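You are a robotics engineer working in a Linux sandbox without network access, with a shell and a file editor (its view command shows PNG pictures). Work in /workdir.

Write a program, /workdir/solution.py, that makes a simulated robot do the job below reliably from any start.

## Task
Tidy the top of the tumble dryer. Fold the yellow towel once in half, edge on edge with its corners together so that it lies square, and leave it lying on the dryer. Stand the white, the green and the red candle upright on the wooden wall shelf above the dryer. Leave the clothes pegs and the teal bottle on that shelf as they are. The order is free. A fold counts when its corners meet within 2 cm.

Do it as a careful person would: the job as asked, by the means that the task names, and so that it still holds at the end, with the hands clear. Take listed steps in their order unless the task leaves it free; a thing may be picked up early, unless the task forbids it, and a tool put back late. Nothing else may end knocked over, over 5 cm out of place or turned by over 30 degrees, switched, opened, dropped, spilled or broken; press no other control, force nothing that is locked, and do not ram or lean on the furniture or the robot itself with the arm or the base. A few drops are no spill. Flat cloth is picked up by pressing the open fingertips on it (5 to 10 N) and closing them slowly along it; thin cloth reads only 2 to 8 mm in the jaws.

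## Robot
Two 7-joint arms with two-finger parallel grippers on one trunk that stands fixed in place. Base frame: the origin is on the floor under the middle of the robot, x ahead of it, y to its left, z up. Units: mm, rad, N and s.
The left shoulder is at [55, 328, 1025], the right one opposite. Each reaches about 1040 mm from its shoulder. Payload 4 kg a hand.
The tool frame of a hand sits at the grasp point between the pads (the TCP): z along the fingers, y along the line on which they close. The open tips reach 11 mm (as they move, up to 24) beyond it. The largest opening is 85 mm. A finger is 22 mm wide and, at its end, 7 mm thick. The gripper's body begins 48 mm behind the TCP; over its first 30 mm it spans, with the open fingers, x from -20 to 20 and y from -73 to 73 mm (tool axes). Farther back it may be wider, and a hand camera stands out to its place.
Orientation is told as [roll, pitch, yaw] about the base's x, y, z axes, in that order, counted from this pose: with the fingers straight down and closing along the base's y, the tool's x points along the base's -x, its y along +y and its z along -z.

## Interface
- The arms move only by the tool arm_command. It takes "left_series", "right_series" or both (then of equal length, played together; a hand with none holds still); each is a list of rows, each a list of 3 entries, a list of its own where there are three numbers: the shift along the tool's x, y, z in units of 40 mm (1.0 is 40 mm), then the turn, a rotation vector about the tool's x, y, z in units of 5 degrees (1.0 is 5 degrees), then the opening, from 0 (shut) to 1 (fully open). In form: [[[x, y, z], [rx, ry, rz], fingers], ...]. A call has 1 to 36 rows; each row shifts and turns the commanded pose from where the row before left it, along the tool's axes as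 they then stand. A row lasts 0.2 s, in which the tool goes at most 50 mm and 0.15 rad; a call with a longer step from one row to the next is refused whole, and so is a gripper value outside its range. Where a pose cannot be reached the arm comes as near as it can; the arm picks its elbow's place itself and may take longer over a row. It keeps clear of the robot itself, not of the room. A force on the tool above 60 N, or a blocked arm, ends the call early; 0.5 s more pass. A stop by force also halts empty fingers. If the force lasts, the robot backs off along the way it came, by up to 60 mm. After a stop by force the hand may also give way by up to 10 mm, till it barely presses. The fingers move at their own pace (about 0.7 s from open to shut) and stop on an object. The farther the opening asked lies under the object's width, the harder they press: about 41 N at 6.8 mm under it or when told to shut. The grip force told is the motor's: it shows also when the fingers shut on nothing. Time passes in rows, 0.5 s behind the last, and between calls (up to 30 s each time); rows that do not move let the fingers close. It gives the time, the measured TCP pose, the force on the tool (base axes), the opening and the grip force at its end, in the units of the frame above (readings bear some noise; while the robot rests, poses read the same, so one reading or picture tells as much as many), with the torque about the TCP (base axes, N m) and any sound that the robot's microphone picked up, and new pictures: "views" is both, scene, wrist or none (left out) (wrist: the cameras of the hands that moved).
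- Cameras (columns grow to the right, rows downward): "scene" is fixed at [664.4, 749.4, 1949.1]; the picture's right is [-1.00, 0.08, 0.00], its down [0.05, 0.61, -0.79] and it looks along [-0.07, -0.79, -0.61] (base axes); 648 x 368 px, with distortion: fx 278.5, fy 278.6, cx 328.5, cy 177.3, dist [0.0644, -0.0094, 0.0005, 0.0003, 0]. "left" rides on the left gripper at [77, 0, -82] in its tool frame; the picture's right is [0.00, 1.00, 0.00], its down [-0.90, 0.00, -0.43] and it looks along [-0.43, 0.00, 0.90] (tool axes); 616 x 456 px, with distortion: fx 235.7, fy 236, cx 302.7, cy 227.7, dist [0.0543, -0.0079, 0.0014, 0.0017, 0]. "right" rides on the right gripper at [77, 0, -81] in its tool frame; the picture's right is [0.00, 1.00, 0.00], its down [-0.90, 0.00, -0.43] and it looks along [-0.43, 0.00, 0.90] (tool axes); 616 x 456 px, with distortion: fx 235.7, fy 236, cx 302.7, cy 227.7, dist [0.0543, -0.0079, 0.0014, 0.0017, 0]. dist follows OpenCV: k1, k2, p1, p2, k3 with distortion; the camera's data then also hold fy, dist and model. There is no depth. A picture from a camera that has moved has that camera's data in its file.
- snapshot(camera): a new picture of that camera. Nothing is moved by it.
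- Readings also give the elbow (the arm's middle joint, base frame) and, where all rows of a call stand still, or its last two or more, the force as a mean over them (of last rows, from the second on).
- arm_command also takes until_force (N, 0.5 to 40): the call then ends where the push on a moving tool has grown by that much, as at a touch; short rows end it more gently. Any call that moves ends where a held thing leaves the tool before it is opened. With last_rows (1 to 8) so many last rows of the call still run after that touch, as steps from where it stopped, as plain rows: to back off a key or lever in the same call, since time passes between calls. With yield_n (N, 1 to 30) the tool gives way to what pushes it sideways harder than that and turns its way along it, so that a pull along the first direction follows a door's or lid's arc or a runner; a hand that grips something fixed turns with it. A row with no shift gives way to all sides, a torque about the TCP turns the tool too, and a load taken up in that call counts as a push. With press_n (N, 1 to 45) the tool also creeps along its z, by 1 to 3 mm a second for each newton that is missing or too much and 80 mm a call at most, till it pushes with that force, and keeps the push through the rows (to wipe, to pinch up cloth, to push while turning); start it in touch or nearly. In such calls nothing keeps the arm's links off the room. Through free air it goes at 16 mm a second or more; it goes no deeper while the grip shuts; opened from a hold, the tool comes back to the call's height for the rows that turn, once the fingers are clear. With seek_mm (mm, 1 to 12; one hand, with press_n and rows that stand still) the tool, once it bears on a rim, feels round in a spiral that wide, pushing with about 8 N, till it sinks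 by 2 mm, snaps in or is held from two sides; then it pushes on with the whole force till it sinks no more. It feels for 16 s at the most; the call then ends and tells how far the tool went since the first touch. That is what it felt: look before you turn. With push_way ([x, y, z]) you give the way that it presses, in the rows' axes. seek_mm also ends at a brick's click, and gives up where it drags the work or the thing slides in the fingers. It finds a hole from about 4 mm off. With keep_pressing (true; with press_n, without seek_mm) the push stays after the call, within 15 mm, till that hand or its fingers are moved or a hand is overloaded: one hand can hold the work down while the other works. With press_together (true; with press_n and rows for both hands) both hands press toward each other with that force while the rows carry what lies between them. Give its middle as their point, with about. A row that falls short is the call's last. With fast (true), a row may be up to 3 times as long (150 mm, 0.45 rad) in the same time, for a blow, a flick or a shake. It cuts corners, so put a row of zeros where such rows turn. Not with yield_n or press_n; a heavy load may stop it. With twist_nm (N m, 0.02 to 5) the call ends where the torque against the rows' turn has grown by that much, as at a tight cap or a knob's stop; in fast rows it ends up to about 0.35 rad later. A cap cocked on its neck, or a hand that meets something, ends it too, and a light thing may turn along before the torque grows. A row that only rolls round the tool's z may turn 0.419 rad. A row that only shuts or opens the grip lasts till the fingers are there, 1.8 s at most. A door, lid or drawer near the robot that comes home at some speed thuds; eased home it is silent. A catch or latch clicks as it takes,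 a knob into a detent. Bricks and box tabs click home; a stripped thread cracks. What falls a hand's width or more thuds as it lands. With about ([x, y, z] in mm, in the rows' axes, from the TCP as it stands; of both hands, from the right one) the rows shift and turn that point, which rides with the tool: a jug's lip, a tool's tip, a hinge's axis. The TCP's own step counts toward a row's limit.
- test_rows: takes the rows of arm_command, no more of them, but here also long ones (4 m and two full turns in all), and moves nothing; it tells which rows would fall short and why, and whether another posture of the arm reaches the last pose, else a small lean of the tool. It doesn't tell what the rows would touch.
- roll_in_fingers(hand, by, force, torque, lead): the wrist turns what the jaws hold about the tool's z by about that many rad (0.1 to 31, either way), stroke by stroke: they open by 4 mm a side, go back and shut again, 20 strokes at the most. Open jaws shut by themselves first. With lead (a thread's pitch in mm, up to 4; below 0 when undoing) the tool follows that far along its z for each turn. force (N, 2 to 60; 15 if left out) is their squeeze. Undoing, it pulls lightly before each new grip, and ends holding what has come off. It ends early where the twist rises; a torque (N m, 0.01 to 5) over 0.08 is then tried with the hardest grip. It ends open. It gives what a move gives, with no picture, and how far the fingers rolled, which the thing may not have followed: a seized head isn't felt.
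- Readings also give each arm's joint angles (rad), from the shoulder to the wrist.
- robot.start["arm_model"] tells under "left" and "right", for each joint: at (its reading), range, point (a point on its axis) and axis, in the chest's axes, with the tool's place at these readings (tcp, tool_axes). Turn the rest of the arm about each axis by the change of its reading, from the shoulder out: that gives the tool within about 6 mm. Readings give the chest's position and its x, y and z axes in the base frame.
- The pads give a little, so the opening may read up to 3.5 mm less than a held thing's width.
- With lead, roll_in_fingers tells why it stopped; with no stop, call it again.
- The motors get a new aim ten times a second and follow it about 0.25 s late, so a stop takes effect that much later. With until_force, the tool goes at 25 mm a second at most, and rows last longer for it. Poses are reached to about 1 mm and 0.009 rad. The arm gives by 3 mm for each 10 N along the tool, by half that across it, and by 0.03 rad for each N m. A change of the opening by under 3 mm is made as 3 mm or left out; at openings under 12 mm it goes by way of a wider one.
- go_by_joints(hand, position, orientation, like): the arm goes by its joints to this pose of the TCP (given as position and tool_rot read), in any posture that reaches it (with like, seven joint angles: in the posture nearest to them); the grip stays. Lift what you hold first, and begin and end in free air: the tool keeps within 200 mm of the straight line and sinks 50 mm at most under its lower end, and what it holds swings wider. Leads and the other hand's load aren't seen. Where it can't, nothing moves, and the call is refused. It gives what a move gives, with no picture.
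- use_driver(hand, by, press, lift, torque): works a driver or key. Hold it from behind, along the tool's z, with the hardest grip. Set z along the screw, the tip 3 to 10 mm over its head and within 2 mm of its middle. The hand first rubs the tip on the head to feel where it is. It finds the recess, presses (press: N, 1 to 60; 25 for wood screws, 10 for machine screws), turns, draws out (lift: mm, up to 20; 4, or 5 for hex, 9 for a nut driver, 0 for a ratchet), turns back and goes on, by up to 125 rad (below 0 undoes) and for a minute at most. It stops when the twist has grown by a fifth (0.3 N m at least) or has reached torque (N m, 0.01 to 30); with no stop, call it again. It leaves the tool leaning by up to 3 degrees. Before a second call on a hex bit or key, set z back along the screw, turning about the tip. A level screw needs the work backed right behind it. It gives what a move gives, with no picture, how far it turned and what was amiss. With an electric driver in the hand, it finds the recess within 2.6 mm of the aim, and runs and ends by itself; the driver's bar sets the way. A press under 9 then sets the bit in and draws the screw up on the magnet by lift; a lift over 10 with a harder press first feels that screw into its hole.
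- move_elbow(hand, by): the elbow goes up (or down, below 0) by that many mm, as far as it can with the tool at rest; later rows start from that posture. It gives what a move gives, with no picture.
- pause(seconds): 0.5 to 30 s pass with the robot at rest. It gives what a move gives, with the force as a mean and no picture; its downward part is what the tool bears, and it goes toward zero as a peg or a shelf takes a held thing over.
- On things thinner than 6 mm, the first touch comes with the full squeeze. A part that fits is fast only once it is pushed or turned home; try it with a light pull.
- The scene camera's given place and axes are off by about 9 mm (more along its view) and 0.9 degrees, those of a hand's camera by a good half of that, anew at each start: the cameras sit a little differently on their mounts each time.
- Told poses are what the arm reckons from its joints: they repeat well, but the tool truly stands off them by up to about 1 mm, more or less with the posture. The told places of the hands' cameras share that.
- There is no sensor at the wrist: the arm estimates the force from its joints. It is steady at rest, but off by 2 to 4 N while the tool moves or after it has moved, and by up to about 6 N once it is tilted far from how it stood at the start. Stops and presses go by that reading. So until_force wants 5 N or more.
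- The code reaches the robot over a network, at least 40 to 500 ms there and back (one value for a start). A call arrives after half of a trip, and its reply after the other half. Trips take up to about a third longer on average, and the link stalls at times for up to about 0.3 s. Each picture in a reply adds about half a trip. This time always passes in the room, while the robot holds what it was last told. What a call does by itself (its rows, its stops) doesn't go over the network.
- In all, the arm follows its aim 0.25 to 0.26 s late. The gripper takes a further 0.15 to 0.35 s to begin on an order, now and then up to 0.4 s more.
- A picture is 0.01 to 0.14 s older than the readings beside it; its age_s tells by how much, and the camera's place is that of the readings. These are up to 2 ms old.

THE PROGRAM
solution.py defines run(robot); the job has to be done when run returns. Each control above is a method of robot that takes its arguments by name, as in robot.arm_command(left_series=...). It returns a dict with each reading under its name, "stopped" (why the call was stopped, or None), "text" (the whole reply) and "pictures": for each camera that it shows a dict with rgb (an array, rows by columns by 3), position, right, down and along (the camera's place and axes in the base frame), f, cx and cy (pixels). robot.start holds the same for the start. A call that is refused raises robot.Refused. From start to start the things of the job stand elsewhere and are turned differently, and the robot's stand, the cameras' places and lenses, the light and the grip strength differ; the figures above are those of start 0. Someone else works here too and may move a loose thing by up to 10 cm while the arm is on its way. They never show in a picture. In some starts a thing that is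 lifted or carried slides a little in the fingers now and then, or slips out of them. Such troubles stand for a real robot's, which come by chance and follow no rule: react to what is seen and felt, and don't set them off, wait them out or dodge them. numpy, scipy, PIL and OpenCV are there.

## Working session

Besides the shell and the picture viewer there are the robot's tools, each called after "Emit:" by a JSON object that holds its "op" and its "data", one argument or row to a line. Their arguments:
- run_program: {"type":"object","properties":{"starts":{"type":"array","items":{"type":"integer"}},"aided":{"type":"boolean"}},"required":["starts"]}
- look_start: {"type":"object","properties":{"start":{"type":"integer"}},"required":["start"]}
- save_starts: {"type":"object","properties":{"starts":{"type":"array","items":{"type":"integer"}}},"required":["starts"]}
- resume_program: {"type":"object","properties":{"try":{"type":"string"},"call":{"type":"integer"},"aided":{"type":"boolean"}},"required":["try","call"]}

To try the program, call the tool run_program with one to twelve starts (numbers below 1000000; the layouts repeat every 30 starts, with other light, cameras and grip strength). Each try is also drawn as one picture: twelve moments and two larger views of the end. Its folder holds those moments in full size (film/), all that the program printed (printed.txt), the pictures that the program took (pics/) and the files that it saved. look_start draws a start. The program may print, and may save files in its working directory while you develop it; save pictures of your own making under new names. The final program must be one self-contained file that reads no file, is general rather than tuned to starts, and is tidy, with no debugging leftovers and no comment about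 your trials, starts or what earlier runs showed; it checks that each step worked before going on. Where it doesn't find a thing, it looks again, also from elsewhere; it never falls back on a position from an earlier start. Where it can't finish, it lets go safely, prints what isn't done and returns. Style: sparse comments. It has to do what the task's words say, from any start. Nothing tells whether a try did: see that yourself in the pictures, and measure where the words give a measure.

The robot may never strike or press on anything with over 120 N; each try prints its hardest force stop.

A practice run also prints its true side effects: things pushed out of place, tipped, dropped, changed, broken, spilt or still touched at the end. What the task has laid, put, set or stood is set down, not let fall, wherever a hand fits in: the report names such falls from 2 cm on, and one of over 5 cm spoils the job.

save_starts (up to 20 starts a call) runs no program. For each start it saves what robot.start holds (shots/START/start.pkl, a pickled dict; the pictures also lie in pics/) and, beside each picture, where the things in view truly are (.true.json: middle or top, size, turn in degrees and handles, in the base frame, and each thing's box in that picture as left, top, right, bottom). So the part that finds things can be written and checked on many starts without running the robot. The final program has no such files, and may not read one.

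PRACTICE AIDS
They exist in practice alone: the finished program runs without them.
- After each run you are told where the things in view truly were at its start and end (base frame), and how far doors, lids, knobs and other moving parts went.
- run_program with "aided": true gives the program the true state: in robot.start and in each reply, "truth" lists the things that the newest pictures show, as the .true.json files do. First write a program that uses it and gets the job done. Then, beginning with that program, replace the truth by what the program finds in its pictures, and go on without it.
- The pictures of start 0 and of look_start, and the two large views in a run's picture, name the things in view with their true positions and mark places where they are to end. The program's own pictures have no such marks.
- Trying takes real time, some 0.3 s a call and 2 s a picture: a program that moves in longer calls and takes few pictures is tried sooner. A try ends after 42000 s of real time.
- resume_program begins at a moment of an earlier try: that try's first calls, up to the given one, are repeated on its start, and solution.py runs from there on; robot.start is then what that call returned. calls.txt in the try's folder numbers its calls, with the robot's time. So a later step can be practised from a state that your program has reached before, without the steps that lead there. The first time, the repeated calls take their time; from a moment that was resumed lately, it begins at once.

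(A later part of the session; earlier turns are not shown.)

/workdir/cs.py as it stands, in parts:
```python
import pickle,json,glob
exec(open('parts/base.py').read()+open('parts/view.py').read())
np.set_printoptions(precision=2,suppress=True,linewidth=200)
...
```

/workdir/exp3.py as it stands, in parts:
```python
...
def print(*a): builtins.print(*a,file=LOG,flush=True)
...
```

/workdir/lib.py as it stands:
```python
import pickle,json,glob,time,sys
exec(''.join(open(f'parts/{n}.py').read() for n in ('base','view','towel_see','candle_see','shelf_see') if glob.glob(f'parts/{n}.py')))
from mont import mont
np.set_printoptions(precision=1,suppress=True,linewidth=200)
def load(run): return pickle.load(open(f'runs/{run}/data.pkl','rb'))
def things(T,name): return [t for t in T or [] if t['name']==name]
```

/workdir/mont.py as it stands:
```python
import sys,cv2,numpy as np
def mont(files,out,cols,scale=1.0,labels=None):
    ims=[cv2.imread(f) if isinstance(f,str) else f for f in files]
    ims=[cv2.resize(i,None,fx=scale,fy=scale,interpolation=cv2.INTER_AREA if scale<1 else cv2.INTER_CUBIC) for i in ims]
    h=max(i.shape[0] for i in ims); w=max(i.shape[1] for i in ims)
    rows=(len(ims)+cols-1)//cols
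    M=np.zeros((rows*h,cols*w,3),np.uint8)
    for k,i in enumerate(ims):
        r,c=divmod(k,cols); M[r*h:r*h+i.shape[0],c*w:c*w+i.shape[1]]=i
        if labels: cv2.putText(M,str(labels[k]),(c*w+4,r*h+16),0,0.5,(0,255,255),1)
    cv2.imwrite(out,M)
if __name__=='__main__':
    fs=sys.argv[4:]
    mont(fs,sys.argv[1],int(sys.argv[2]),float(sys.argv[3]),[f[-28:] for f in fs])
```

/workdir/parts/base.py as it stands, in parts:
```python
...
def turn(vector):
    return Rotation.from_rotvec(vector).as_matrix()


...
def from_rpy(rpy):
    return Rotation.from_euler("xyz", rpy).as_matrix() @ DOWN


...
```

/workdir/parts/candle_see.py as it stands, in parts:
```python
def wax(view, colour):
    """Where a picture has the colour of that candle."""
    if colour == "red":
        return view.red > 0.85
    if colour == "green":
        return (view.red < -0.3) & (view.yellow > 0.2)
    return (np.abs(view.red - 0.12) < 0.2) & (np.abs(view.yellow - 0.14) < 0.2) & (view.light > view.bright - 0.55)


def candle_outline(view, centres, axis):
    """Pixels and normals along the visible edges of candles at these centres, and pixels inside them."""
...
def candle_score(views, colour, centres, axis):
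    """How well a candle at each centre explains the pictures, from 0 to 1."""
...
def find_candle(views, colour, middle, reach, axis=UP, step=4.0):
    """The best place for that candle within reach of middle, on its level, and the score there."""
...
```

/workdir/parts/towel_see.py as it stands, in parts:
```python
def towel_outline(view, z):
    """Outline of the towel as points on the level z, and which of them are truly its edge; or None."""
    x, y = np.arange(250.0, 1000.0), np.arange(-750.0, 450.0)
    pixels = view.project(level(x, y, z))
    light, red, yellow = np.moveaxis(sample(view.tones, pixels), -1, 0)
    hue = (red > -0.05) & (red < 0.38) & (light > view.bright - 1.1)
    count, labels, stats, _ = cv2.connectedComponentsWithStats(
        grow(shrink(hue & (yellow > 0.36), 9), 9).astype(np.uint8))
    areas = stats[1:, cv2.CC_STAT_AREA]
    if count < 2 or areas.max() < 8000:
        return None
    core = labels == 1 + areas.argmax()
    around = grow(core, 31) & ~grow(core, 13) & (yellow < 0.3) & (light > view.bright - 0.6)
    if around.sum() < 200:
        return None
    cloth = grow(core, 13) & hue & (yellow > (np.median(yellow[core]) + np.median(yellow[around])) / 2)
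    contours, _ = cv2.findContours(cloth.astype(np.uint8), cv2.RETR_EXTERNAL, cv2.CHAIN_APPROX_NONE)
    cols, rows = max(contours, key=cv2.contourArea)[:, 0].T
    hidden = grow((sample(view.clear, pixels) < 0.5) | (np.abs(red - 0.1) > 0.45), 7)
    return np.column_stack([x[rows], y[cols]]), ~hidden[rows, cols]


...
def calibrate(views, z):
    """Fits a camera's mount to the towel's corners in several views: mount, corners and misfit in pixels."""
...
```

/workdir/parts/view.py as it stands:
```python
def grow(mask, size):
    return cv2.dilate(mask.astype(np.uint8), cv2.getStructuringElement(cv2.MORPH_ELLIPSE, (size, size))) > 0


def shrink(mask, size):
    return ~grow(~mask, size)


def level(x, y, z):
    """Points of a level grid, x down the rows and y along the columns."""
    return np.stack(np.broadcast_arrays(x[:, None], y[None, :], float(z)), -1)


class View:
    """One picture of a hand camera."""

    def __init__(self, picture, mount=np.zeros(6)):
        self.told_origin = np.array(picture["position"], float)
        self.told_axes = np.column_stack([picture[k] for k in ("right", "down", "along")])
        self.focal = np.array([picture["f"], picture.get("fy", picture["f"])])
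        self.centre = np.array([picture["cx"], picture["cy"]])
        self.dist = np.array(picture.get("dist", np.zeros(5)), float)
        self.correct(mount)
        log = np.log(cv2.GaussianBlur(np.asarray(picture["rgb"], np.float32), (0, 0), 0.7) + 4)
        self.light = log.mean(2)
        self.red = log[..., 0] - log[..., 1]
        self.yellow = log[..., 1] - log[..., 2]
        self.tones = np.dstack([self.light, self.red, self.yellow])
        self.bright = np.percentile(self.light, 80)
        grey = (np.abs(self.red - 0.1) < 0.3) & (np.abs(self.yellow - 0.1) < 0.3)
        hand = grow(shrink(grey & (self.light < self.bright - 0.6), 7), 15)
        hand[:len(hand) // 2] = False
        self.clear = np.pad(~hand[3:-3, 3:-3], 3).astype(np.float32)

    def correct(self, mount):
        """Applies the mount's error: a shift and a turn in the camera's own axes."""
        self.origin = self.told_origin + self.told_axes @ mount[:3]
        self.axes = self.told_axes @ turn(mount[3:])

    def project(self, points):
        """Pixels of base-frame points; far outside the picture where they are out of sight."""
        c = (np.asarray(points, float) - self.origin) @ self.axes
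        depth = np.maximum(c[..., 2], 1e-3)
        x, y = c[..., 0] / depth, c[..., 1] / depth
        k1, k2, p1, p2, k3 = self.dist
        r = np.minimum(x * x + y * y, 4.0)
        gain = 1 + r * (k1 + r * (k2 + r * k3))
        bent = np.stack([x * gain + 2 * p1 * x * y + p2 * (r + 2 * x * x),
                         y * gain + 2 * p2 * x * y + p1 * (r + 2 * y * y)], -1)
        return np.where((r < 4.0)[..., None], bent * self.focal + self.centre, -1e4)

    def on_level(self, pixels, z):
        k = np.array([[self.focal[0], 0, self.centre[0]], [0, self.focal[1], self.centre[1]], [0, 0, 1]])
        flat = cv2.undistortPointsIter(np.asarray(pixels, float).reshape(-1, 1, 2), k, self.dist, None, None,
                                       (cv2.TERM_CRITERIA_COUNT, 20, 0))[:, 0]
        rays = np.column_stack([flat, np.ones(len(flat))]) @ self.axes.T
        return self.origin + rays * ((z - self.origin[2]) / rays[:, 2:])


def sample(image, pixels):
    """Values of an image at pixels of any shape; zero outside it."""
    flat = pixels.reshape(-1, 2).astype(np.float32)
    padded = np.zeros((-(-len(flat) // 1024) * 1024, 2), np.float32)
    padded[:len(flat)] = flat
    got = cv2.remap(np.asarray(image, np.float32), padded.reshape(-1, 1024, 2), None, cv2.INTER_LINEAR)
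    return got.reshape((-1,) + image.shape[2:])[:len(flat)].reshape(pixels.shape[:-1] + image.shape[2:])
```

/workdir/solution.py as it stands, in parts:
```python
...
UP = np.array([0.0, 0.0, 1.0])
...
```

View /workdir/v/a.png

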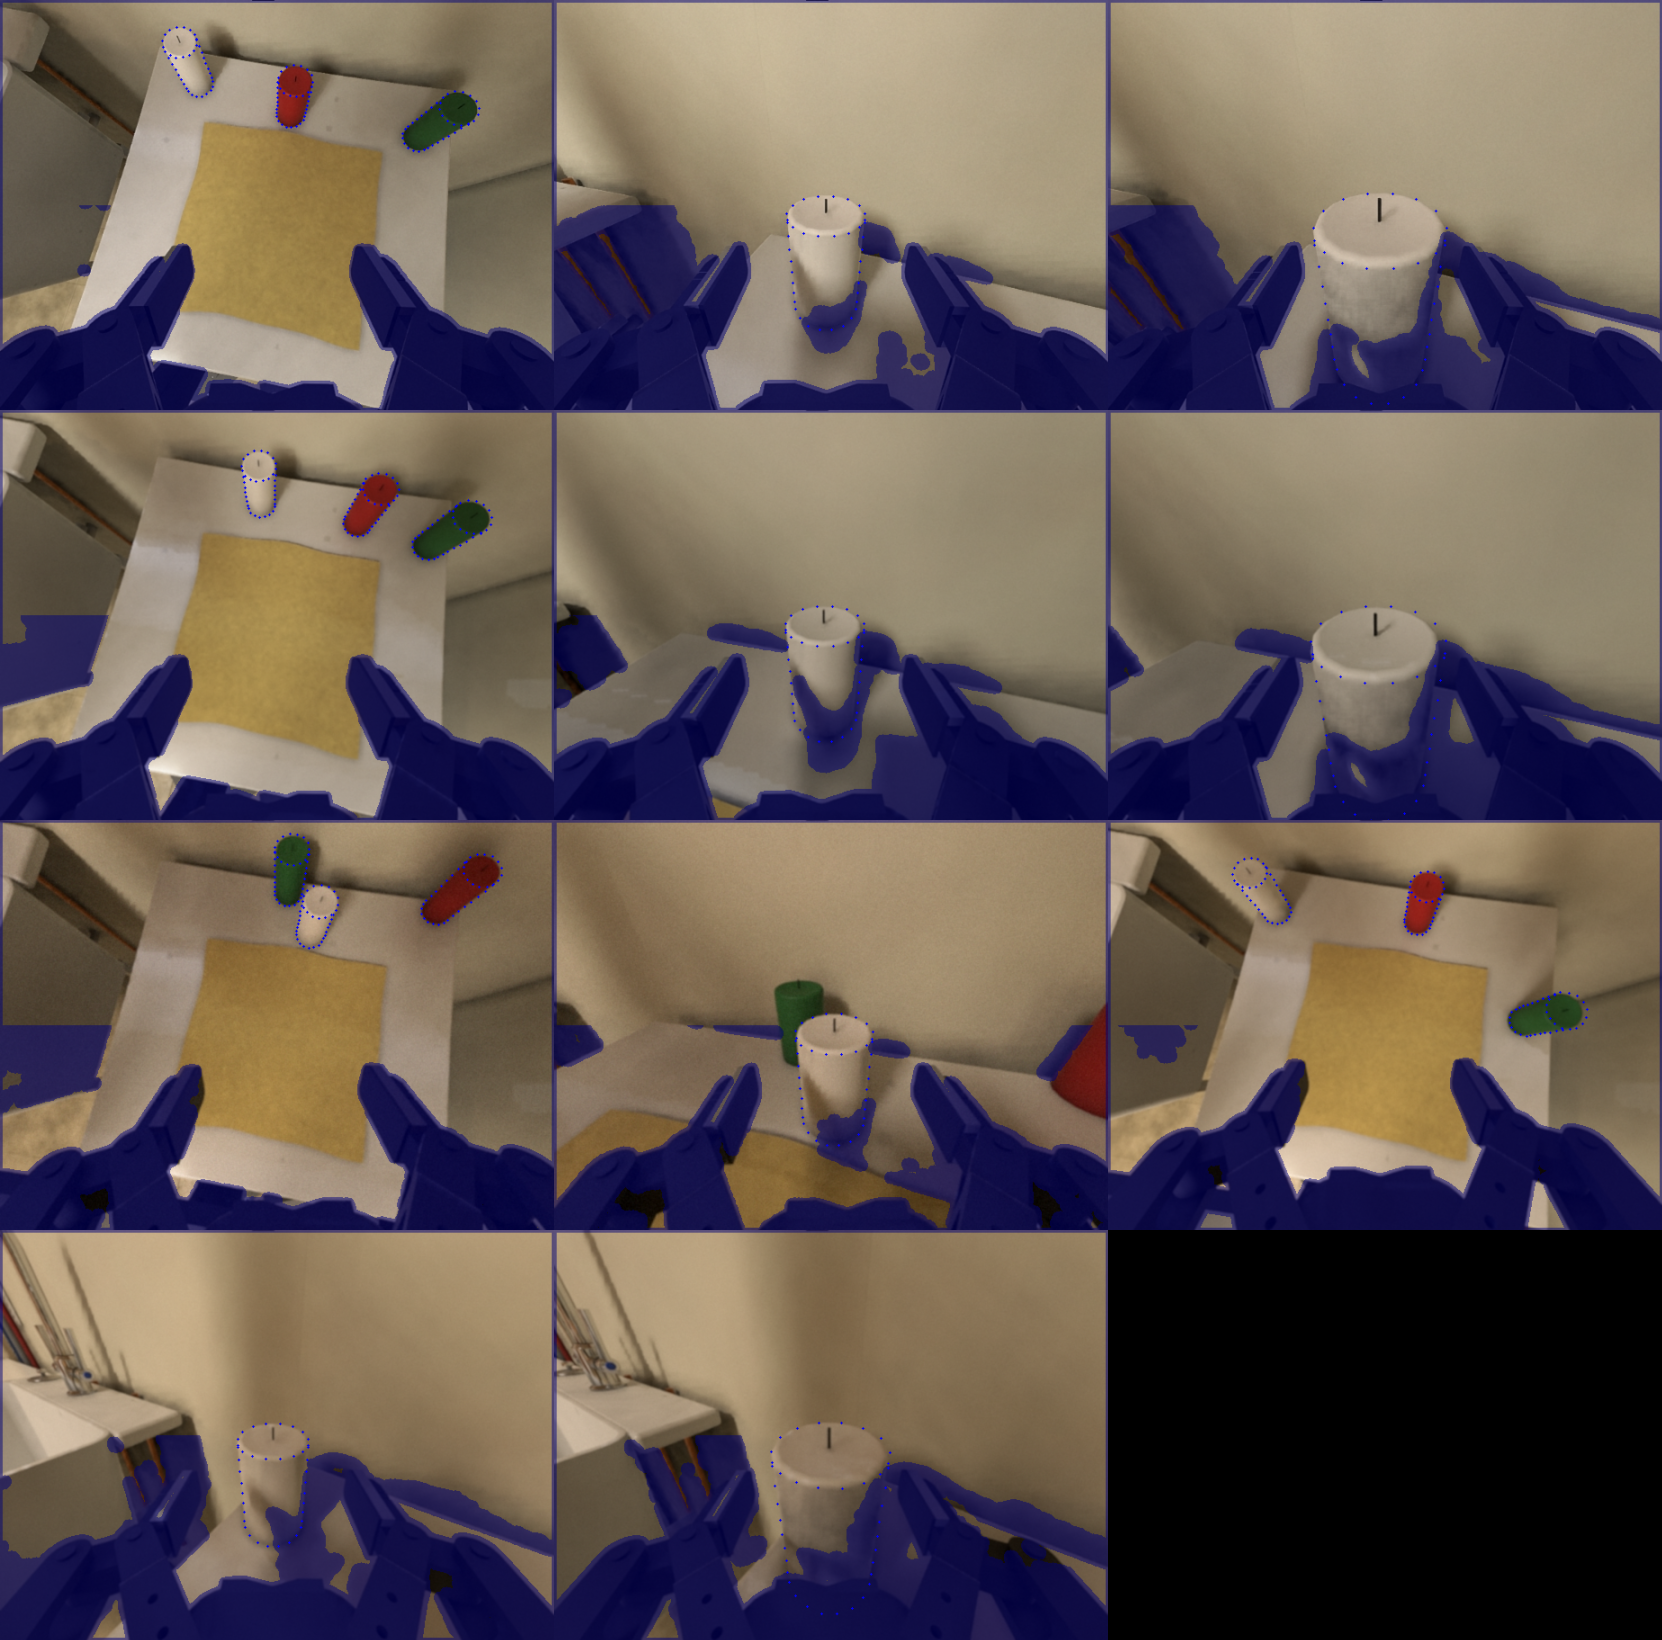

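```bash
cd /workdir && python - <<'E'
s=open('parts/view.py').read()
a=s.index('class View'); b=s.index('    def project')
s=s[:a]+'''class View:
    """One picture of a hand camera, with the pose and the opening of that hand."""

    def __init__(self, picture, tcp, axes, opening, mount):
        self.told_origin = np.array(picture["position"], float)
        self.told_axes = np.column_stack([picture[k] for k in ("right", "down", "along")])
        self.focal = np.array([picture["f"], picture.get("fy", picture["f"])])
        self.centre = np.array([picture["cx"], picture["cy"]])
        self.dist = np.array(picture.get("dist", np.zeros(5)), float)
        self.correct(mount)
        log = np.log(cv2.GaussianBlur(np.asarray(picture["rgb"], np.float32), (0, 0), 0.7) + 4)
        self.light = log.mean(2)
        self.red = log[..., 0] - log[..., 1]
        self.yellow = log[..., 1] - log[..., 2]
        self.tones = np.dstack([self.light, self.red, self.yellow])
        self.bright = np.percentile(self.light, 80)
        self.clear = self.past_hand(tcp, axes, opening / 2)

    def past_hand(self, tcp, axes, half):
        """1 where the picture shows the room and not the hand."""
        tip = 26 - 0.006 * half ** 2
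        blocks = [[(-25, 30, -35, 35, -70), (-22, 22, -35, 35, -45)]]
        for s in (1, -1):
            blocks.append([(-13, 13, s * (half - 1), s * (half + 9), tip), (-13, 13, s * (half - 1), s * (half + 18), -30)])
            blocks.append([(-20, 20, s * (half - 1), s * (half + 24), tip - 38), (-22, 22, s * 15, s * 90, -70)])
        clear = np.pad(np.ones(np.subtract(self.light.shape, 6), np.float32), 3)
        for block in blocks:
            corners = [(x, y, z) for *sides, z in block for x in sides[:2] for y in sides[2:]]
            pixels = self.project(tcp + np.array(corners) @ axes.T)
            cv2.fillConvexPoly(clear, cv2.convexHull(pixels[pixels[:, 0] > -1e3].astype(np.int32)), 0)
        return clear

    def correct(self, mount):
        """Applies the mount's error: a shift and a turn in the camera's own axes."""
        self.origin = self.told_origin + self.told_axes @ mount[:3]
        self.axes = self.told_axes @ turn(mount[3:])

'''+s[b:]
open('parts/view.py','w').write(s)
s=open('parts/towel_see.py').read()
s=s.replace("hidden = grow((sample(view.clear, pixels) < 0.5) | (np.abs(red - 0.1) > 0.45), 7)","hidden = grow(grow(shrink(light < view.bright - 0.75, 7), 7) | (np.abs(red - 0.1) > 0.45), 9)")
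open('parts/towel_see.py','w').write(s)
s=open('parts/candle_see.py').read()
s=s.replace("(view.red < -0.3) & (view.yellow > 0.2)","(view.red < -0.12) & (view.yellow > 0.15)").replace("view.bright - 0.55","view.bright - 0.8")
open('parts/candle_see.py','w').write(s)
E
cat >> lib.py <<'E'
Z6=np.zeros(6)
def dview(d,m=Z6,w=85): return View(d['pic'],*d['pose'],d.get('w',w),m)
def sview(s,k,m=Z6):
    st=pickle.load(open(f'shots/{s}/start.pkl','rb')); return View(st['pictures'][k],np.array(st[k+'_position']),from_rpy(st[k+'_tool_rot']),85,m)
def draw(d,v,cs=(),axis=UP):
    im=d['pic']['rgb'][:,:,::-1].copy(); im[...,0][v.clear<0.5]|=128
    for c in cs:
        for p in candle_outline(v,c[None],axis)[0][0]: cv2.circle(im,(int(round(p[0])),int(round(p[1]))),1,(255,255,0),-1)
    return im
E
cat > parts/shelf_see.py <<'E'


def wood(view):
    return (view.red > 0.36) & (view.red < 0.85) & (view.yellow > 0.2) & (view.yellow < 0.9)


def shelf_height(views):
    """The level at which the wood's grain agrees between the views, and how well."""
    grains = []
    for view in views:
        usable = shrink(wood(view) & (view.clear > 0.5), 3)
        fine = np.clip(view.light - cv2.GaussianBlur(view.light, (0, 0), 5), -0.08, 0.08)
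        grains.append(np.dstack([fine * usable, usable]))
    x, y = np.arange(600.0, 1000.0, 4), np.arange(-900.0, 300.0, 2)

    def agreement(z):
        maps = [sample(grain, view.project(level(x, y, z))) for view, grain in zip(views, grains)]
        pairs = [(a[..., 0] * b[..., 1], b[..., 0] * a[..., 1]) for a, b in zip(maps, maps[1:])]
        return sum((a * b).sum() for a, b in pairs) / (1 + sum((a * a + b * b).sum() / 2 for a, b in pairs))

    top = min(view.origin[2] for view in views) - 80
    z = max(np.arange(top - 320, top, 4.0), key=agreement)
    z = max(z + np.arange(-3, 3.1), key=agreement)
    return z, agreement(z)


class Shelf:
    """Map of the shelf's top: how far each cell is from the edge or a thing, and from a tall thing."""

    CELL = 2.0

    def __init__(self, views, z):
        self.z = z
        self.x, self.y = np.arange(300.0, 1050.0, self.CELL), np.arange(-1000.0, 400.0, self.CELL)
        board = np.zeros((len(self.x), len(self.y)), bool)
        flat, taken = board.copy(), board.copy()
        for view in views:
            top, under = (view.project(level(self.x, self.y, h)) for h in (z, z - 22))
            seen = sample(wood(view) & (view.clear > 0.5), top) > 0.5
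            board |= seen & (sample(wood(view), under) > 0.5)
            flat |= seen
            light = sample(view.light, top)
            hollow = cv2.morphologyEx(light, cv2.MORPH_BLACKHAT, np.ones((1, 15), np.uint8))
            taken |= (hollow > 0.3) & shrink(sample(view.clear, top) > 0.5, 5)
        rows = np.flatnonzero(board.sum(1) > 0.5 * board.sum(1).max())
        self.front, self.back = self.x[rows[0]], self.x[rows[-1]]
        depth = np.zeros_like(board)
        depth[rows[0]:rows[-1] + 1] = True
        taken = grow(shrink(taken, 2), 3)
        self.room = self.distance(~(depth & flat) | taken)
        tall = grow(shrink(depth & ~flat, 11), 13)
        tall[rows[-1] + 3:] = True
        self.headroom = self.distance(tall)

    def distance(self, mask):
        return self.CELL * cv2.distanceTransform((~mask).astype(np.uint8), cv2.DIST_L2, 5)

    def lookup(self, table, points):
        return sample(table, (points[..., 1::-1] - [self.y[0], self.x[0]]) / self.CELL)
E
cat > t4.py <<'E'
from lib import *
ims=[];im2=[]
for s in (1,3,12,26):
    D=load(f'008_start{s}'); V=[d for d in D if d['tag'][0]=='V']
    m,c,e=calibrate([dview(d) for d in V]+[sview(s,'right')],853); print(m[:3],e)
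    S=[dview(d,m) for d in D if d['tag'][0]=='S']
    t=time.time(); z,a=shelf_height(S); sh=Shelf(S,z); print(s,z,a,sh.front,sh.back,time.time()-t)
    d=[d for d in D if d['tag']=='S3'][0]
    im=sample(d['pic']['rgb'],S[2].project(level(sh.x,sh.y,z)))[:,:,::-1].astype(np.uint8).copy()
    im[...,0][sh.room>0]=200; im[...,1][sh.headroom==0]=200
    ims.append(im[150:][::-1,::-1].copy())
    if s in(1,26):
        for tag,w in(('in',85),('lift',54)):
            d=[d for d in D if d['tag']==tag][0]; im2.append(draw(d,dview(d,m,w)))
mont(ims,'v/b.png',2); mont(im2,'v/c.png',4,0.568)
a,b=cv2.imread('v/b.png'),cv2.imread('v/c.png'); cv2.imwrite('v/a.png',np.vstack([a,cv2.resize(b,(a.shape[1],b.shape[0]))]))
E
python t4.py
```

```text
[1.4 0.4 3.9] 0.22286277665148294
1 1450.1997160450217 0.8352457 756.0 942.0 0.6740789413452148
[2.6 1.  3.5] 0.257089423448997
3 1448.6467685627872 0.8703568 758.0 946.0 0.6764636039733887
[-4.2 -0.9  1.4] 0.26850066474824946
12 1449.2630708703698 0.78899056 704.0 896.0 0.647348165512085
[ 1.7  0.9 -7.7] 0.35616062794192926
26 1450.4126816806188 0.81603813 706.0 896.0 0.6510176658630371
```

View /workdir/v/a.png

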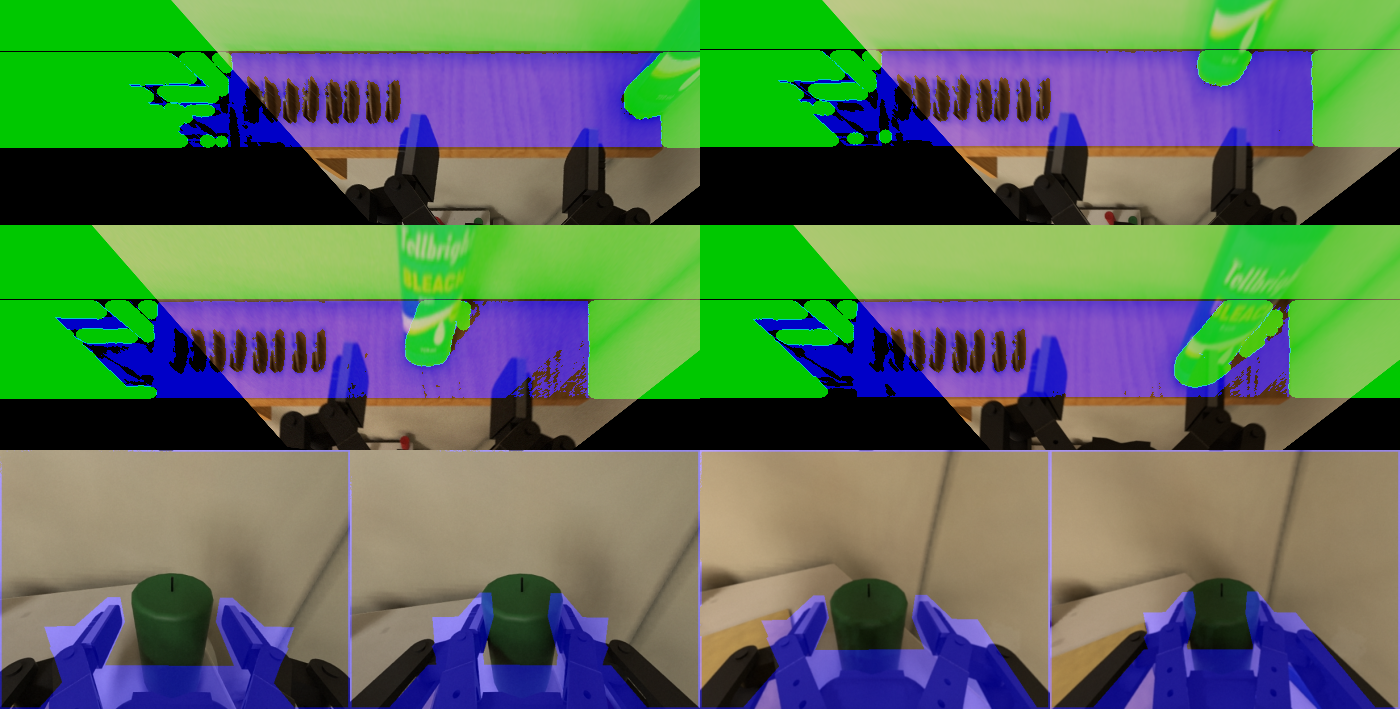

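```bash
cd /workdir && cat > parts/base.py <<'E'
"""Stands three candles on the wall shelf, then folds the towel on the dryer in half."""
import cv2
import numpy as np
from scipy.optimize import least_squares
from scipy.spatial.transform import Rotation

UP = np.array([0.0, 0.0, 1.0])
DOWN = np.diag([-1.0, 1.0, -1.0])
SIDES = ("left", "right")
OPEN = 85.0
NEAREST, FARTHEST = 255.0, 722.0  # wrist from shoulder
DRYER_HEIGHT = 850.0  # the standard one; refined from the pictures
COLOURS = ("red", "green", "white")
CANDLE_RADIUS, CANDLE_HEIGHT = 27.0, 89.0
GRIP_HEIGHT, GRIP_DIP = 56.0, 3.0
RELEASE = 70.0
SHUT_TIP = 24.0  # shut fingertips beyond the TCP
CLOTH = 4.0


class Trouble(Exception):
    """A step did not work."""


def unit(v):
    v = np.asarray(v, float)
    return v / np.linalg.norm(v)


def turn(vector):
    return Rotation.from_rotvec(vector).as_matrix()


def turn_of(matrix):
    return Rotation.from_matrix(matrix).as_rotvec()


def from_rpy(rpy):
    return Rotation.from_euler("xyz", rpy).as_matrix() @ DOWN


def to_rpy(axes):
    return Rotation.from_matrix(axes @ DOWN).as_euler("xyz")


def aim(heading, dip, roll=0.0):
    """Tool axes with the fingers along heading, dip below level, and the camera on top (degrees)."""
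    h, d = np.radians([heading, dip])
    z = np.array([np.cos(h) * np.cos(d), np.sin(h) * np.cos(d), -np.sin(d)])
    y = np.array([np.sin(h), -np.cos(h), 0.0])
    return np.column_stack([np.cross(y, z), y, z]) @ turn([0, 0, np.radians(roll)])


def ahead(heading):
    return aim(heading, 0)[:, 2]


def at_height(point, z):
    return np.array([point[0], point[1], z], float)
E
cat > parts/rig.py <<'E'


class Chain:
    """Kinematics of one arm in the base frame."""

    def __init__(self, start, side):
        model = start["arm_model"][side]
        chest = np.array(start["chest axes"], float).T
        origin = np.array(start["chest position"], float)
        self.at = np.array(model["at"])
        self.limit = np.array(model["range"])
        self.point = np.array(model["point"]) @ chest.T + origin
        self.axis = np.array([unit(chest @ a) for a in model["axis"]])
        self.tcp = chest @ model["tcp"] + origin
        self.axes = Rotation.from_matrix(chest @ np.array(model["tool_axes"]).T).as_matrix()
        self.shoulder = self.point[1]
        self.upper, self.fore, self.hand = np.linalg.norm(np.diff([*self.point[1::2], self.tcp], axis=0), axis=1)

    def forward(self, q):
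        rot, shift = np.eye(3), np.zeros(3)
        points, axes = [], []
        for p, a, step in zip(self.point, self.axis, turn(self.axis * (q - self.at)[:, None])):
            points.append(rot @ p + shift)
            axes.append(rot @ a)
            shift = shift + rot @ (p - step @ p)
            rot = rot @ step
        return rot @ self.tcp + shift, rot @ self.axes, np.array(points), np.array(axes)

    def heading(self, point):
        """Direction from the shoulder to a point, in degrees."""
        return np.degrees(np.arctan2(point[..., 1] - self.shoulder[1], point[..., 0] - self.shoulder[0]))

    def stretch(self, tcp, along):
        return np.linalg.norm(tcp - self.hand * along - self.shoulder, axis=-1)

    def posture(self, tcp, axes):
        """Joint angles for a tool pose with the elbow up, or None."""
        reach = self.stretch(tcp, axes[:, 2])
        if not NEAREST <= reach <= FARTHEST:
            return None
        x, y, z = tcp - self.hand * axes[:, 2] - self.shoulder
        bend = np.arccos((reach ** 2 - self.upper ** 2 - self.fore ** 2) / (2 * self.upper * self.fore))
        lift = np.arctan2(np.hypot(x, y), z) - np.arctan2(self.fore * np.sin(bend), self.upper + self.fore * np.cos(bend))
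        seed = np.array([np.arctan2(y, x) * self.axis[0, 2], lift, 0, bend, 0, np.arccos(axes[2, 2]) - lift - bend, 0])
        q = seed
        for step in range(60):
            p, r, points, spins = self.forward(q)
            error = np.r_[(tcp - p) / 300, turn_of(axes @ r.T)]
            if np.abs(error).max() < 2e-3 and step > 3:
                return q
            jacobian = np.vstack([np.cross(spins, p - points).T / 300, spins.T])
            inverse = jacobian.T @ np.linalg.inv(jacobian @ jacobian.T + 2e-3 * np.eye(6))
            move = inverse @ error + (0.3 if step < 20 else 0) * (np.eye(7) - inverse @ jacobian) @ (seed - q)
            q = np.clip(q + move * min(1.0, 0.4 / np.abs(move).max()), self.limit[:, 0] + 0.1, self.limit[:, 1] - 0.1)
        return None


class Rig:
    """The robot's controls, with every move checked."""

    def __init__(self, robot):
        self.robot = robot
        self.state = robot.start
        self.chain = {side: Chain(robot.start, side) for side in SIDES}
        self.opening = dict.fromkeys(SIDES, OPEN)
        self.mount = np.zeros(6)

    def pose(self, side):
        return np.array(self.state[side + "_position"], float), from_rpy(self.state[side + "_tool_rot"])

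    def width(self, side):
        return self.state[side + "_gripper_width"]

    def call(self, control, **arguments):
        try:
            self.state = getattr(self.robot, control)(**arguments)
        except self.robot.Refused as refusal:
            raise Trouble(f"{control} was refused: {refusal}") from None
        return self.state["stopped"]

    def look(self):
        """A new view from the right hand."""
        picture = self.robot.snapshot(camera="right")["pictures"]["right"]
        return View(picture, *self.pose("right"), self.width("right"), self.mount)

    def swing(self, side, tcp, axes):
        """Goes by the joints into the posture with the elbow up; only for free air."""
        q = self.chain[side].posture(tcp, axes)
        if q is None:
            raise Trouble(f"the {side} arm does not reach {np.round(tcp)}")
        stopped = self.call("go_by_joints", hand=side, position=[float(v) for v in tcp],
                            orientation=to_rpy(axes).tolist(), like=q.tolist())
        self.arrived(side, tcp, stopped)

    def arrived(self, side, tcp, stopped):
        if stopped:
            raise Trouble(stopped)
        if np.linalg.norm(self.pose(side)[0] - tcp) > 12:
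            raise Trouble(f"the {side} hand fell short of {np.round(tcp)}")

    def move(self, step=40.0, counts=None, until_force=None, **ways):
        """Takes the hands in straight lines through their (tcp, axes) poses; True where a touch ended it."""
        poses = {side: [self.pose(side)] + list(way) for side, way in ways.items()}
        rows = {side: [] for side in ways}
        for k in range(len(next(iter(ways.values())))):
            legs = {side: (p[k + 1][0] - p[k][0], turn_of(p[k][1].T @ p[k + 1][1])) for side, p in poses.items()}
            needed = max(max(np.linalg.norm(shift) / step, np.linalg.norm(spin) / 0.13) for shift, spin in legs.values())
            count = max(int(np.ceil(needed)), counts[k] if counts else 1)
            for side, (shift, spin) in legs.items():
                for i in range(count):
                    local = (poses[side][k][1] @ turn(spin * i / count)).T @ shift / count
                    rows[side].append([(local / 40).tolist(), (np.degrees(spin / count) / 5).tolist(),
                                       self.opening[side] / OPEN])
        options = {"until_force": until_force} if until_force else {}
        stopped = None
        for first in range(0, len(next(iter(rows.values()))), 36):
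            stopped = self.call("arm_command", **{s + "_series": r[first:first + 36] for s, r in rows.items()}, **options)
            if stopped:
                break
        if until_force and stopped and "as was asked" in stopped:
            return True
        for side, way in ways.items():
            self.arrived(side, way[-1][0], stopped)
        return False

    def grip(self, sides, openings, **options):
        """Sets the fingers to one opening after the other, with the hands at rest."""
        rows = [[[0, 0, 0], [0, 0, 0], float(opening) / OPEN] for opening in openings]
        self.opening.update(dict.fromkeys(sides, float(openings[-1])))
        return self.call("arm_command", **{side + "_series": rows for side in sides}, **options)
E
python - <<'E'
s=open('parts/view.py').read()
s=s.replace('''        self.red = log[..., 0] - log[..., 1]
        self.yellow = log[..., 1] - log[..., 2]
        self.tones = np.dstack([self.light, self.red, self.yellow])
        self.bright = np.percentile(self.light, 80)
''','''        self.bright = np.percentile(self.light, 80)
        self.red, self.yellow = log[..., 0] - log[..., 1], log[..., 1] - log[..., 2]
        pale = (np.abs(self.red - 0.12) < 0.25) & (np.abs(self.yellow - 0.12) < 0.26) & (self.light > self.bright - 0.4)
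        if pale.mean() > 0.02:
            self.red, self.yellow = self.red - np.median(self.red[pale]), self.yellow - np.median(self.yellow[pale])
        self.tones = np.dstack([self.light, self.red, self.yellow])
''')
s=s.replace('''        blocks = [[(-25, 30, -35, 35, -70), (-22, 22, -35, 35, -45)]]''','''        blocks = [[(-25, 14, -45, 45, -75), (-25, 14, -35, 35, -50)]]''')
s=s.replace('''            blocks.append([(-20, 20, s * (half - 1), s * (half + 24), tip - 38), (-22, 22, s * 15, s * 90, -70)])''','''            blocks.append([(-16, 16, s * (half - 1), s * (half + 20), tip - 40), (-20, 20, s * 22, s * (half + 42), -55)])''')
s=s.replace("s * (half + 18), -30)","s * (half + 15), tip - 45)")
open('parts/view.py','w').write(s)
s=open('parts/towel_see.py').read()
s=s.replace("hue = (red > -0.05) & (red < 0.38)","hue = (red > -0.12) & (red < 0.26)").replace("(yellow > 0.36)","(yellow > 0.2)").replace("(yellow < 0.3)","(yellow < 0.15)").replace("np.abs(red - 0.1) > 0.45","np.abs(red) > 0.4")
open('parts/towel_see.py','w').write(s)
s=open('parts/candle_see.py').read()
s=s.replace("view.red > 0.85","view.red > 0.75").replace("(view.red < -0.12) & (view.yellow > 0.15)","(view.red < -0.25) & (view.yellow > 0.0)").replace("(np.abs(view.red - 0.12) < 0.2) & (np.abs(view.yellow - 0.14) < 0.2)","(np.abs(view.red) < 0.2) & (np.abs(view.yellow) < 0.2)")
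s+='''

def find_held(view, colour, tcp, axes):
    """Centre and axis of the candle between the fingers, and the score."""
    upright = axes @ turn([0, np.radians(-GRIP_DIP), 0])
    best = None
    down, out, tilt = np.arange(-50.0, 6, 3), np.arange(-18.0, 19, 3), np.arange(-30.0, 31, 6)
    for _ in range(2):
        shifts = np.stack(np.broadcast_arrays(down[:, None, None], np.array([-1.5, 0, 1.5])[:, None], out), -1).reshape(-1, 3)
        for angle in tilt:
            axis = upright @ turn([0, np.radians(angle), 0])[:, 0]
            scores = candle_score([view], colour, tcp + shifts @ upright.T, axis) - 0.002 * abs(angle)
            if best is None or scores.max() > best[0]:
                best = scores.max(), shifts[scores.argmax()], angle, axis
        down, out, tilt = best[1][0] + np.arange(-3.0, 4), best[1][2] + np.arange(-3.0, 4), best[2] + np.arange(-4.0, 5, 2)
    return tcp + upright @ best[1], best[3], float(best[0])
'''
open('parts/candle_see.py','w').write(s)
s=open('parts/shelf_see.py').read()
s=s.replace("(view.red > 0.36) & (view.red < 0.85) & (view.yellow > 0.2) & (view.yellow < 0.9)","(view.red > 0.25) & (view.red < 0.95) & (view.yellow > 0.05)")
s=s[:s.index('class Shelf')]+'''def footprint(tcp, heading, opening):
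    """Level points that the hand sweeps as it comes along heading to tcp (arrays of poses allowed)."""
    along = np.arange(20.0, -200, -10)
    half = opening / 2 + np.interp(-along, [-20, 10, 30, 48, 130, 150], [8, 12, 24, 32, 32, 15])
    along, across = np.tile(along, 5), np.concatenate([half * part for part in (-1, -0.5, 0, 0.5, 1)])
    angle = np.radians(heading)[..., None]
    cos, sin = np.cos(angle), np.sin(angle)
    return tcp[..., None, :2] + np.stack([along * cos - across * sin, along * sin + across * cos], -1)


class Shelf:
    """Map of the shelf's top: how far each cell is from the edge or a thing, and from a tall thing."""

    CELL = 2.0

    def __init__(self, views, z):
        self.z = z
        self.x, self.y = np.arange(300.0, 1050.0, self.CELL), np.arange(-1000.0, 400.0, self.CELL)
        board = np.zeros((len(self.x), len(self.y)), bool)
        flat, taken = board.copy(), board.copy()
        for view in views:
            top, under = (view.project(level(self.x, self.y, h)) for h in (z, z - 22))
            seen = sample(wood(view) & (view.clear > 0.5), top) > 0.5
            board |= seen & (sample(wood(view), under) > 0.5)
            flat |= seen
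            hollow = cv2.morphologyEx(sample(view.light, top), cv2.MORPH_BLACKHAT, np.ones((1, 15), np.uint8))
            taken |= (hollow > 0.3) & shrink(sample(view.clear, top) > 0.5, 5)
        rows = np.flatnonzero(board.sum(1) > 0.5 * board.sum(1).max())
        if not 50 < len(rows) < 200:
            raise Trouble("the shelf's board was not made out")
        self.front = self.x[rows[0]]
        depth = np.zeros_like(board)
        depth[rows[0]:rows[-1] + 1] = True
        self.room = self.distance(~(depth & flat) | grow(shrink(taken, 2), 3))
        tall = grow(shrink(depth & ~flat, 11), 13)
        tall[rows[-1] + 3:] = True
        self.headroom = self.distance(tall)

    def distance(self, mask):
        return self.CELL * cv2.distanceTransform((~mask).astype(np.uint8), cv2.DIST_L2, 5)

    def lookup(self, table, points):
        return sample(table, (points[..., 1::-1] - [self.y[0], self.x[0]]) / self.CELL)

    def choose_place(self, chain, standing, count):
        """Place and heading for the next candle, leaving room for count of them where that can be done."""
        places = level(self.front + np.array([34, 42, 50, 58, 70, 85, 100, 120, 140]), self.y[::3], self.z).reshape(-1, 3)
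        places = np.repeat(places[self.lookup(self.room, places) > CANDLE_RADIUS + 2], 5, axis=0)
        skews = np.tile([0, -10, 10, -20, 20], len(places) // 5)
        headings = chain.heading(places) + skews
        along = np.array([aim(heading, GRIP_DIP)[:, 2] for heading in headings]).reshape(-1, 3)
        prints = footprint(places, headings, RELEASE)
        spare = np.min([self.lookup(self.room, places) - CANDLE_RADIUS, self.lookup(self.headroom, prints).min(-1),
                        2 * (FARTHEST - chain.stretch(places + (GRIP_HEIGHT + 14) * UP, along))], axis=0)

        def beside(candle):
            return np.minimum(np.linalg.norm(prints - candle[:2], axis=-1).min(-1) - CANDLE_RADIUS,
                              np.linalg.norm(places[:, :2] - candle[:2], axis=-1) - 2 * CANDLE_RADIUS)

        for candle in standing:
            spare = np.minimum(spare, beside(candle))
        x, y, bent = places[:, 0], places[:, 1], 2 * np.abs(skews)
        for wanted in range(count, 0, -1):
            for margin in (28, 22, 17, 13, 10, 7, 4):
                for cost in (bent + x - y, bent + x + y, bent / 4 - y, bent / 4 + y, bent / 4 - x - y, bent / 4 - x + y):
                    left, chosen = spare, []
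                    while len(chosen) < wanted and left.max(initial=0) >= margin:
                        chosen.append(np.argmin(np.where(left >= margin, cost, np.inf)))
                        left = np.minimum(left, beside(places[chosen[-1]]))
                    if len(chosen) == wanted:
                        return places[chosen[0]], headings[chosen[0]]
        raise Trouble("no free place on the shelf is within reach")
'''
open('parts/shelf_see.py','w').write(s)
E
sed -i "s/('base','view',/('base','rig','view',/" lib.py
cat > t5.py <<'E'
from lib import *
ims=[]
for s in (1,3,12,26):
    D=load(f'008_start{s}'); V=[d for d in D if d['tag'][0]=='V']
    views=[dview(d) for d in V]
    m,c,e=calibrate(views+[sview(s,'right')],853); views=[dview(d,m) for d in V]
    ch=Chain(pickle.load(open(f'shots/{s}/start.pkl','rb')),'right')
    if s==1: print(ch.upper,ch.fore,ch.hand,ch.shoulder)
    tr=np.array([t['centre'] for t in things(V[0]['truth'],'pillar candle')]); got={}
    for col in COLOURS:
        p,sc=find_candle(views[:3],col,np.r_[c.mean(0)[:2]+[50,0],894.5],340); got[col]=p
        print(s,col,p-tr[np.linalg.norm(tr-p,axis=1).argmin()],round(sc,2),end=' | ')
    S=[dview(d,m) for d in D if d['tag'][0]=='S']; z,a=shelf_height(S); sh=Shelf(S,z); st=[]; t=time.time()
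    for n in (3,2,1):
        p,h=sh.choose_place(ch,st,n); st.append(p); print(p,round(h-ch.heading(p)),end=' ')
    print(round(time.time()-t,1))
    for d in D:
        if d['tag']=='lift': col=min(got,key=lambda k:np.linalg.norm(got[k]-d['pose'][0]))
        if d['tag'] in('lift','top','back'):
            v=dview(d,m,70 if d['tag']=='back' else 53); T=things(d['truth'],'pillar candle'); t0=min(T,key=lambda t:np.linalg.norm(t['centre']-d['pose'][0]-(140 if d['tag']=='back' else 0)*d['pose'][1][:,2]))
            if d['tag']=='back': p,sc=find_candle([v],col,at_height(t0['centre'],z+44.5),30,step=2.0); ax=UP
            else: p,ax,sc=find_held(v,col,*d['pose'])
            print('    ',d['tag'],col,p-t0['centre'],round(np.degrees(np.arccos(ax[2]))),t0['tilt'],round(sc,2),end='\n' if d['tag']=='back' else '')
            if s==26 and d['tag']!='lift': ims.append(draw(d,v,[p],ax))
mont(ims,'v/a.png',3,0.7)
E
python t5.py
```

```text
420.86156868975337 314.4084286402005 309.5000161550884 [  54.7 -328.2 1024.8]
1 red [-2.3  1.1  0.5] 0.74 | 1 green [-2.6  2.5  0.5] 0.66 | 1 white [-3.3  0.5  0.5] 0.7 | [ 796.  -640.  1451.2] 0 [ 804.  -544.  1451.2] 0 [ 804.  -448.  1451.2] 0 0.6
     lift green [ 2.4 -0.2 -1.6] 0 0 0.47     top green [ 6.3 -1.7 -4.6] 6 0 0.37     back green [-2.3  1.3  1.7] 0 0 0.59
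     lift red [10.7 -3.1 -4.4] 2 0 0.37     top red [-14.6   7.3  14. ] 38 3 0.41     back red [-0.7  0.   1.7] 0 0 0.6
     lift white [  2.5  -0.  -36.5] 20 0 0.5     top white [-10.2   2.7   9.3] 21 1 0.77     back white [-0.3  2.   1.7] 0 0 0.68
3 red [-1.2 -0.5  0.5] 0.69 | 3 green [-2.9  1.5  0.5] 0.67 | 3 white [-2.5 -1.2  0.5] 0.63 | [ 816.  -568.  1449.7] 0 [ 816.  -466.  1449.7] 0 [ 816.  -358.  1449.7] 0 0.4
     lift green [ 5.9 -0.7 -5.8] 2 0 0.44     top green [-19.5   2.9  13.7] 30 0 0.4     back green [1.  0.3 0.2] 0 0 0.59
     lift red [14.3 -1.4 -7.6] 6 0 0.25     top red [-17.2   3.8  10.3] 36 0 0.46     back red [1.3 0.  0.2] 0 0 0.62
     lift white [16.7  6.6 -7.2] 24 0 0.53     top white [-20.8  -1.3  11.9] 36 0 0.64     back white [ 1.3 -0.3  0.2] 0 0 0.7
12 red [-0.8 -0.5  0.5] 0.62 | 12 green [-2.8 -0.5  0.5] 0.45 | 12 white [-2.1  0.5  0.5] 0.66 | [ 762.  -694.  1450.3] 0 [ 762.  -310.  1450.3] 0 [ 762.  -580.  1450.3] 0 0.3
     lift white [ 5.2  1.  -5. ] 8 0 0.47     top white [-18.3   1.4  16.2] 32 0 0.6     back white [-1.7 -0.7  0.8] 0 0 0.82
     lift green [ 1.2  0.6 -3.1] 0 0 0.33     top green [-14.9   0.5  13. ] 30 0 0.48     back green [-0.7 -1.7  0.8] 0 0 0.56
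     lift red [ 1.4 -1.  -3.4] 2 0 0.63     top red [-14.5  -0.6  12.5] 28 0 0.53     back red [-1.7 -0.7  0.8] 0 0 0.58
26 red [-0.6  0.6  0.5] 0.68 | 26 green [ 2.1 -2.4  0.5] 0.61 | 26 white [0.1 0.9 0.5] 0.64 | [ 826.  -472.  1451.4] -10 [ 764.  -418.  1451.4] -10 [ 764.  -310.  1451.4] 0 0.3
     lift green [ 8.7 -6.  -5.8] 12 0 0.35     top green [-8.9 -1.  11.1] 34 0 0.4     back green [ 1.  -0.7  1.9] 0 0 0.59
     lift white [ 4.2  0.2 -9.8] 4 0 0.41     top white [-22.7   2.4  11.9] 40 1 0.63     back white [ 0.  -0.7  1.9] 0 0 0.69
     lift red [13.9  3.  -6.2] 40 0 0.44     top red [ 6.2 -0.9 -4.6] 2 0 0.56     back red [ 1.7 -0.7  1.9] 0 0 0.63
```

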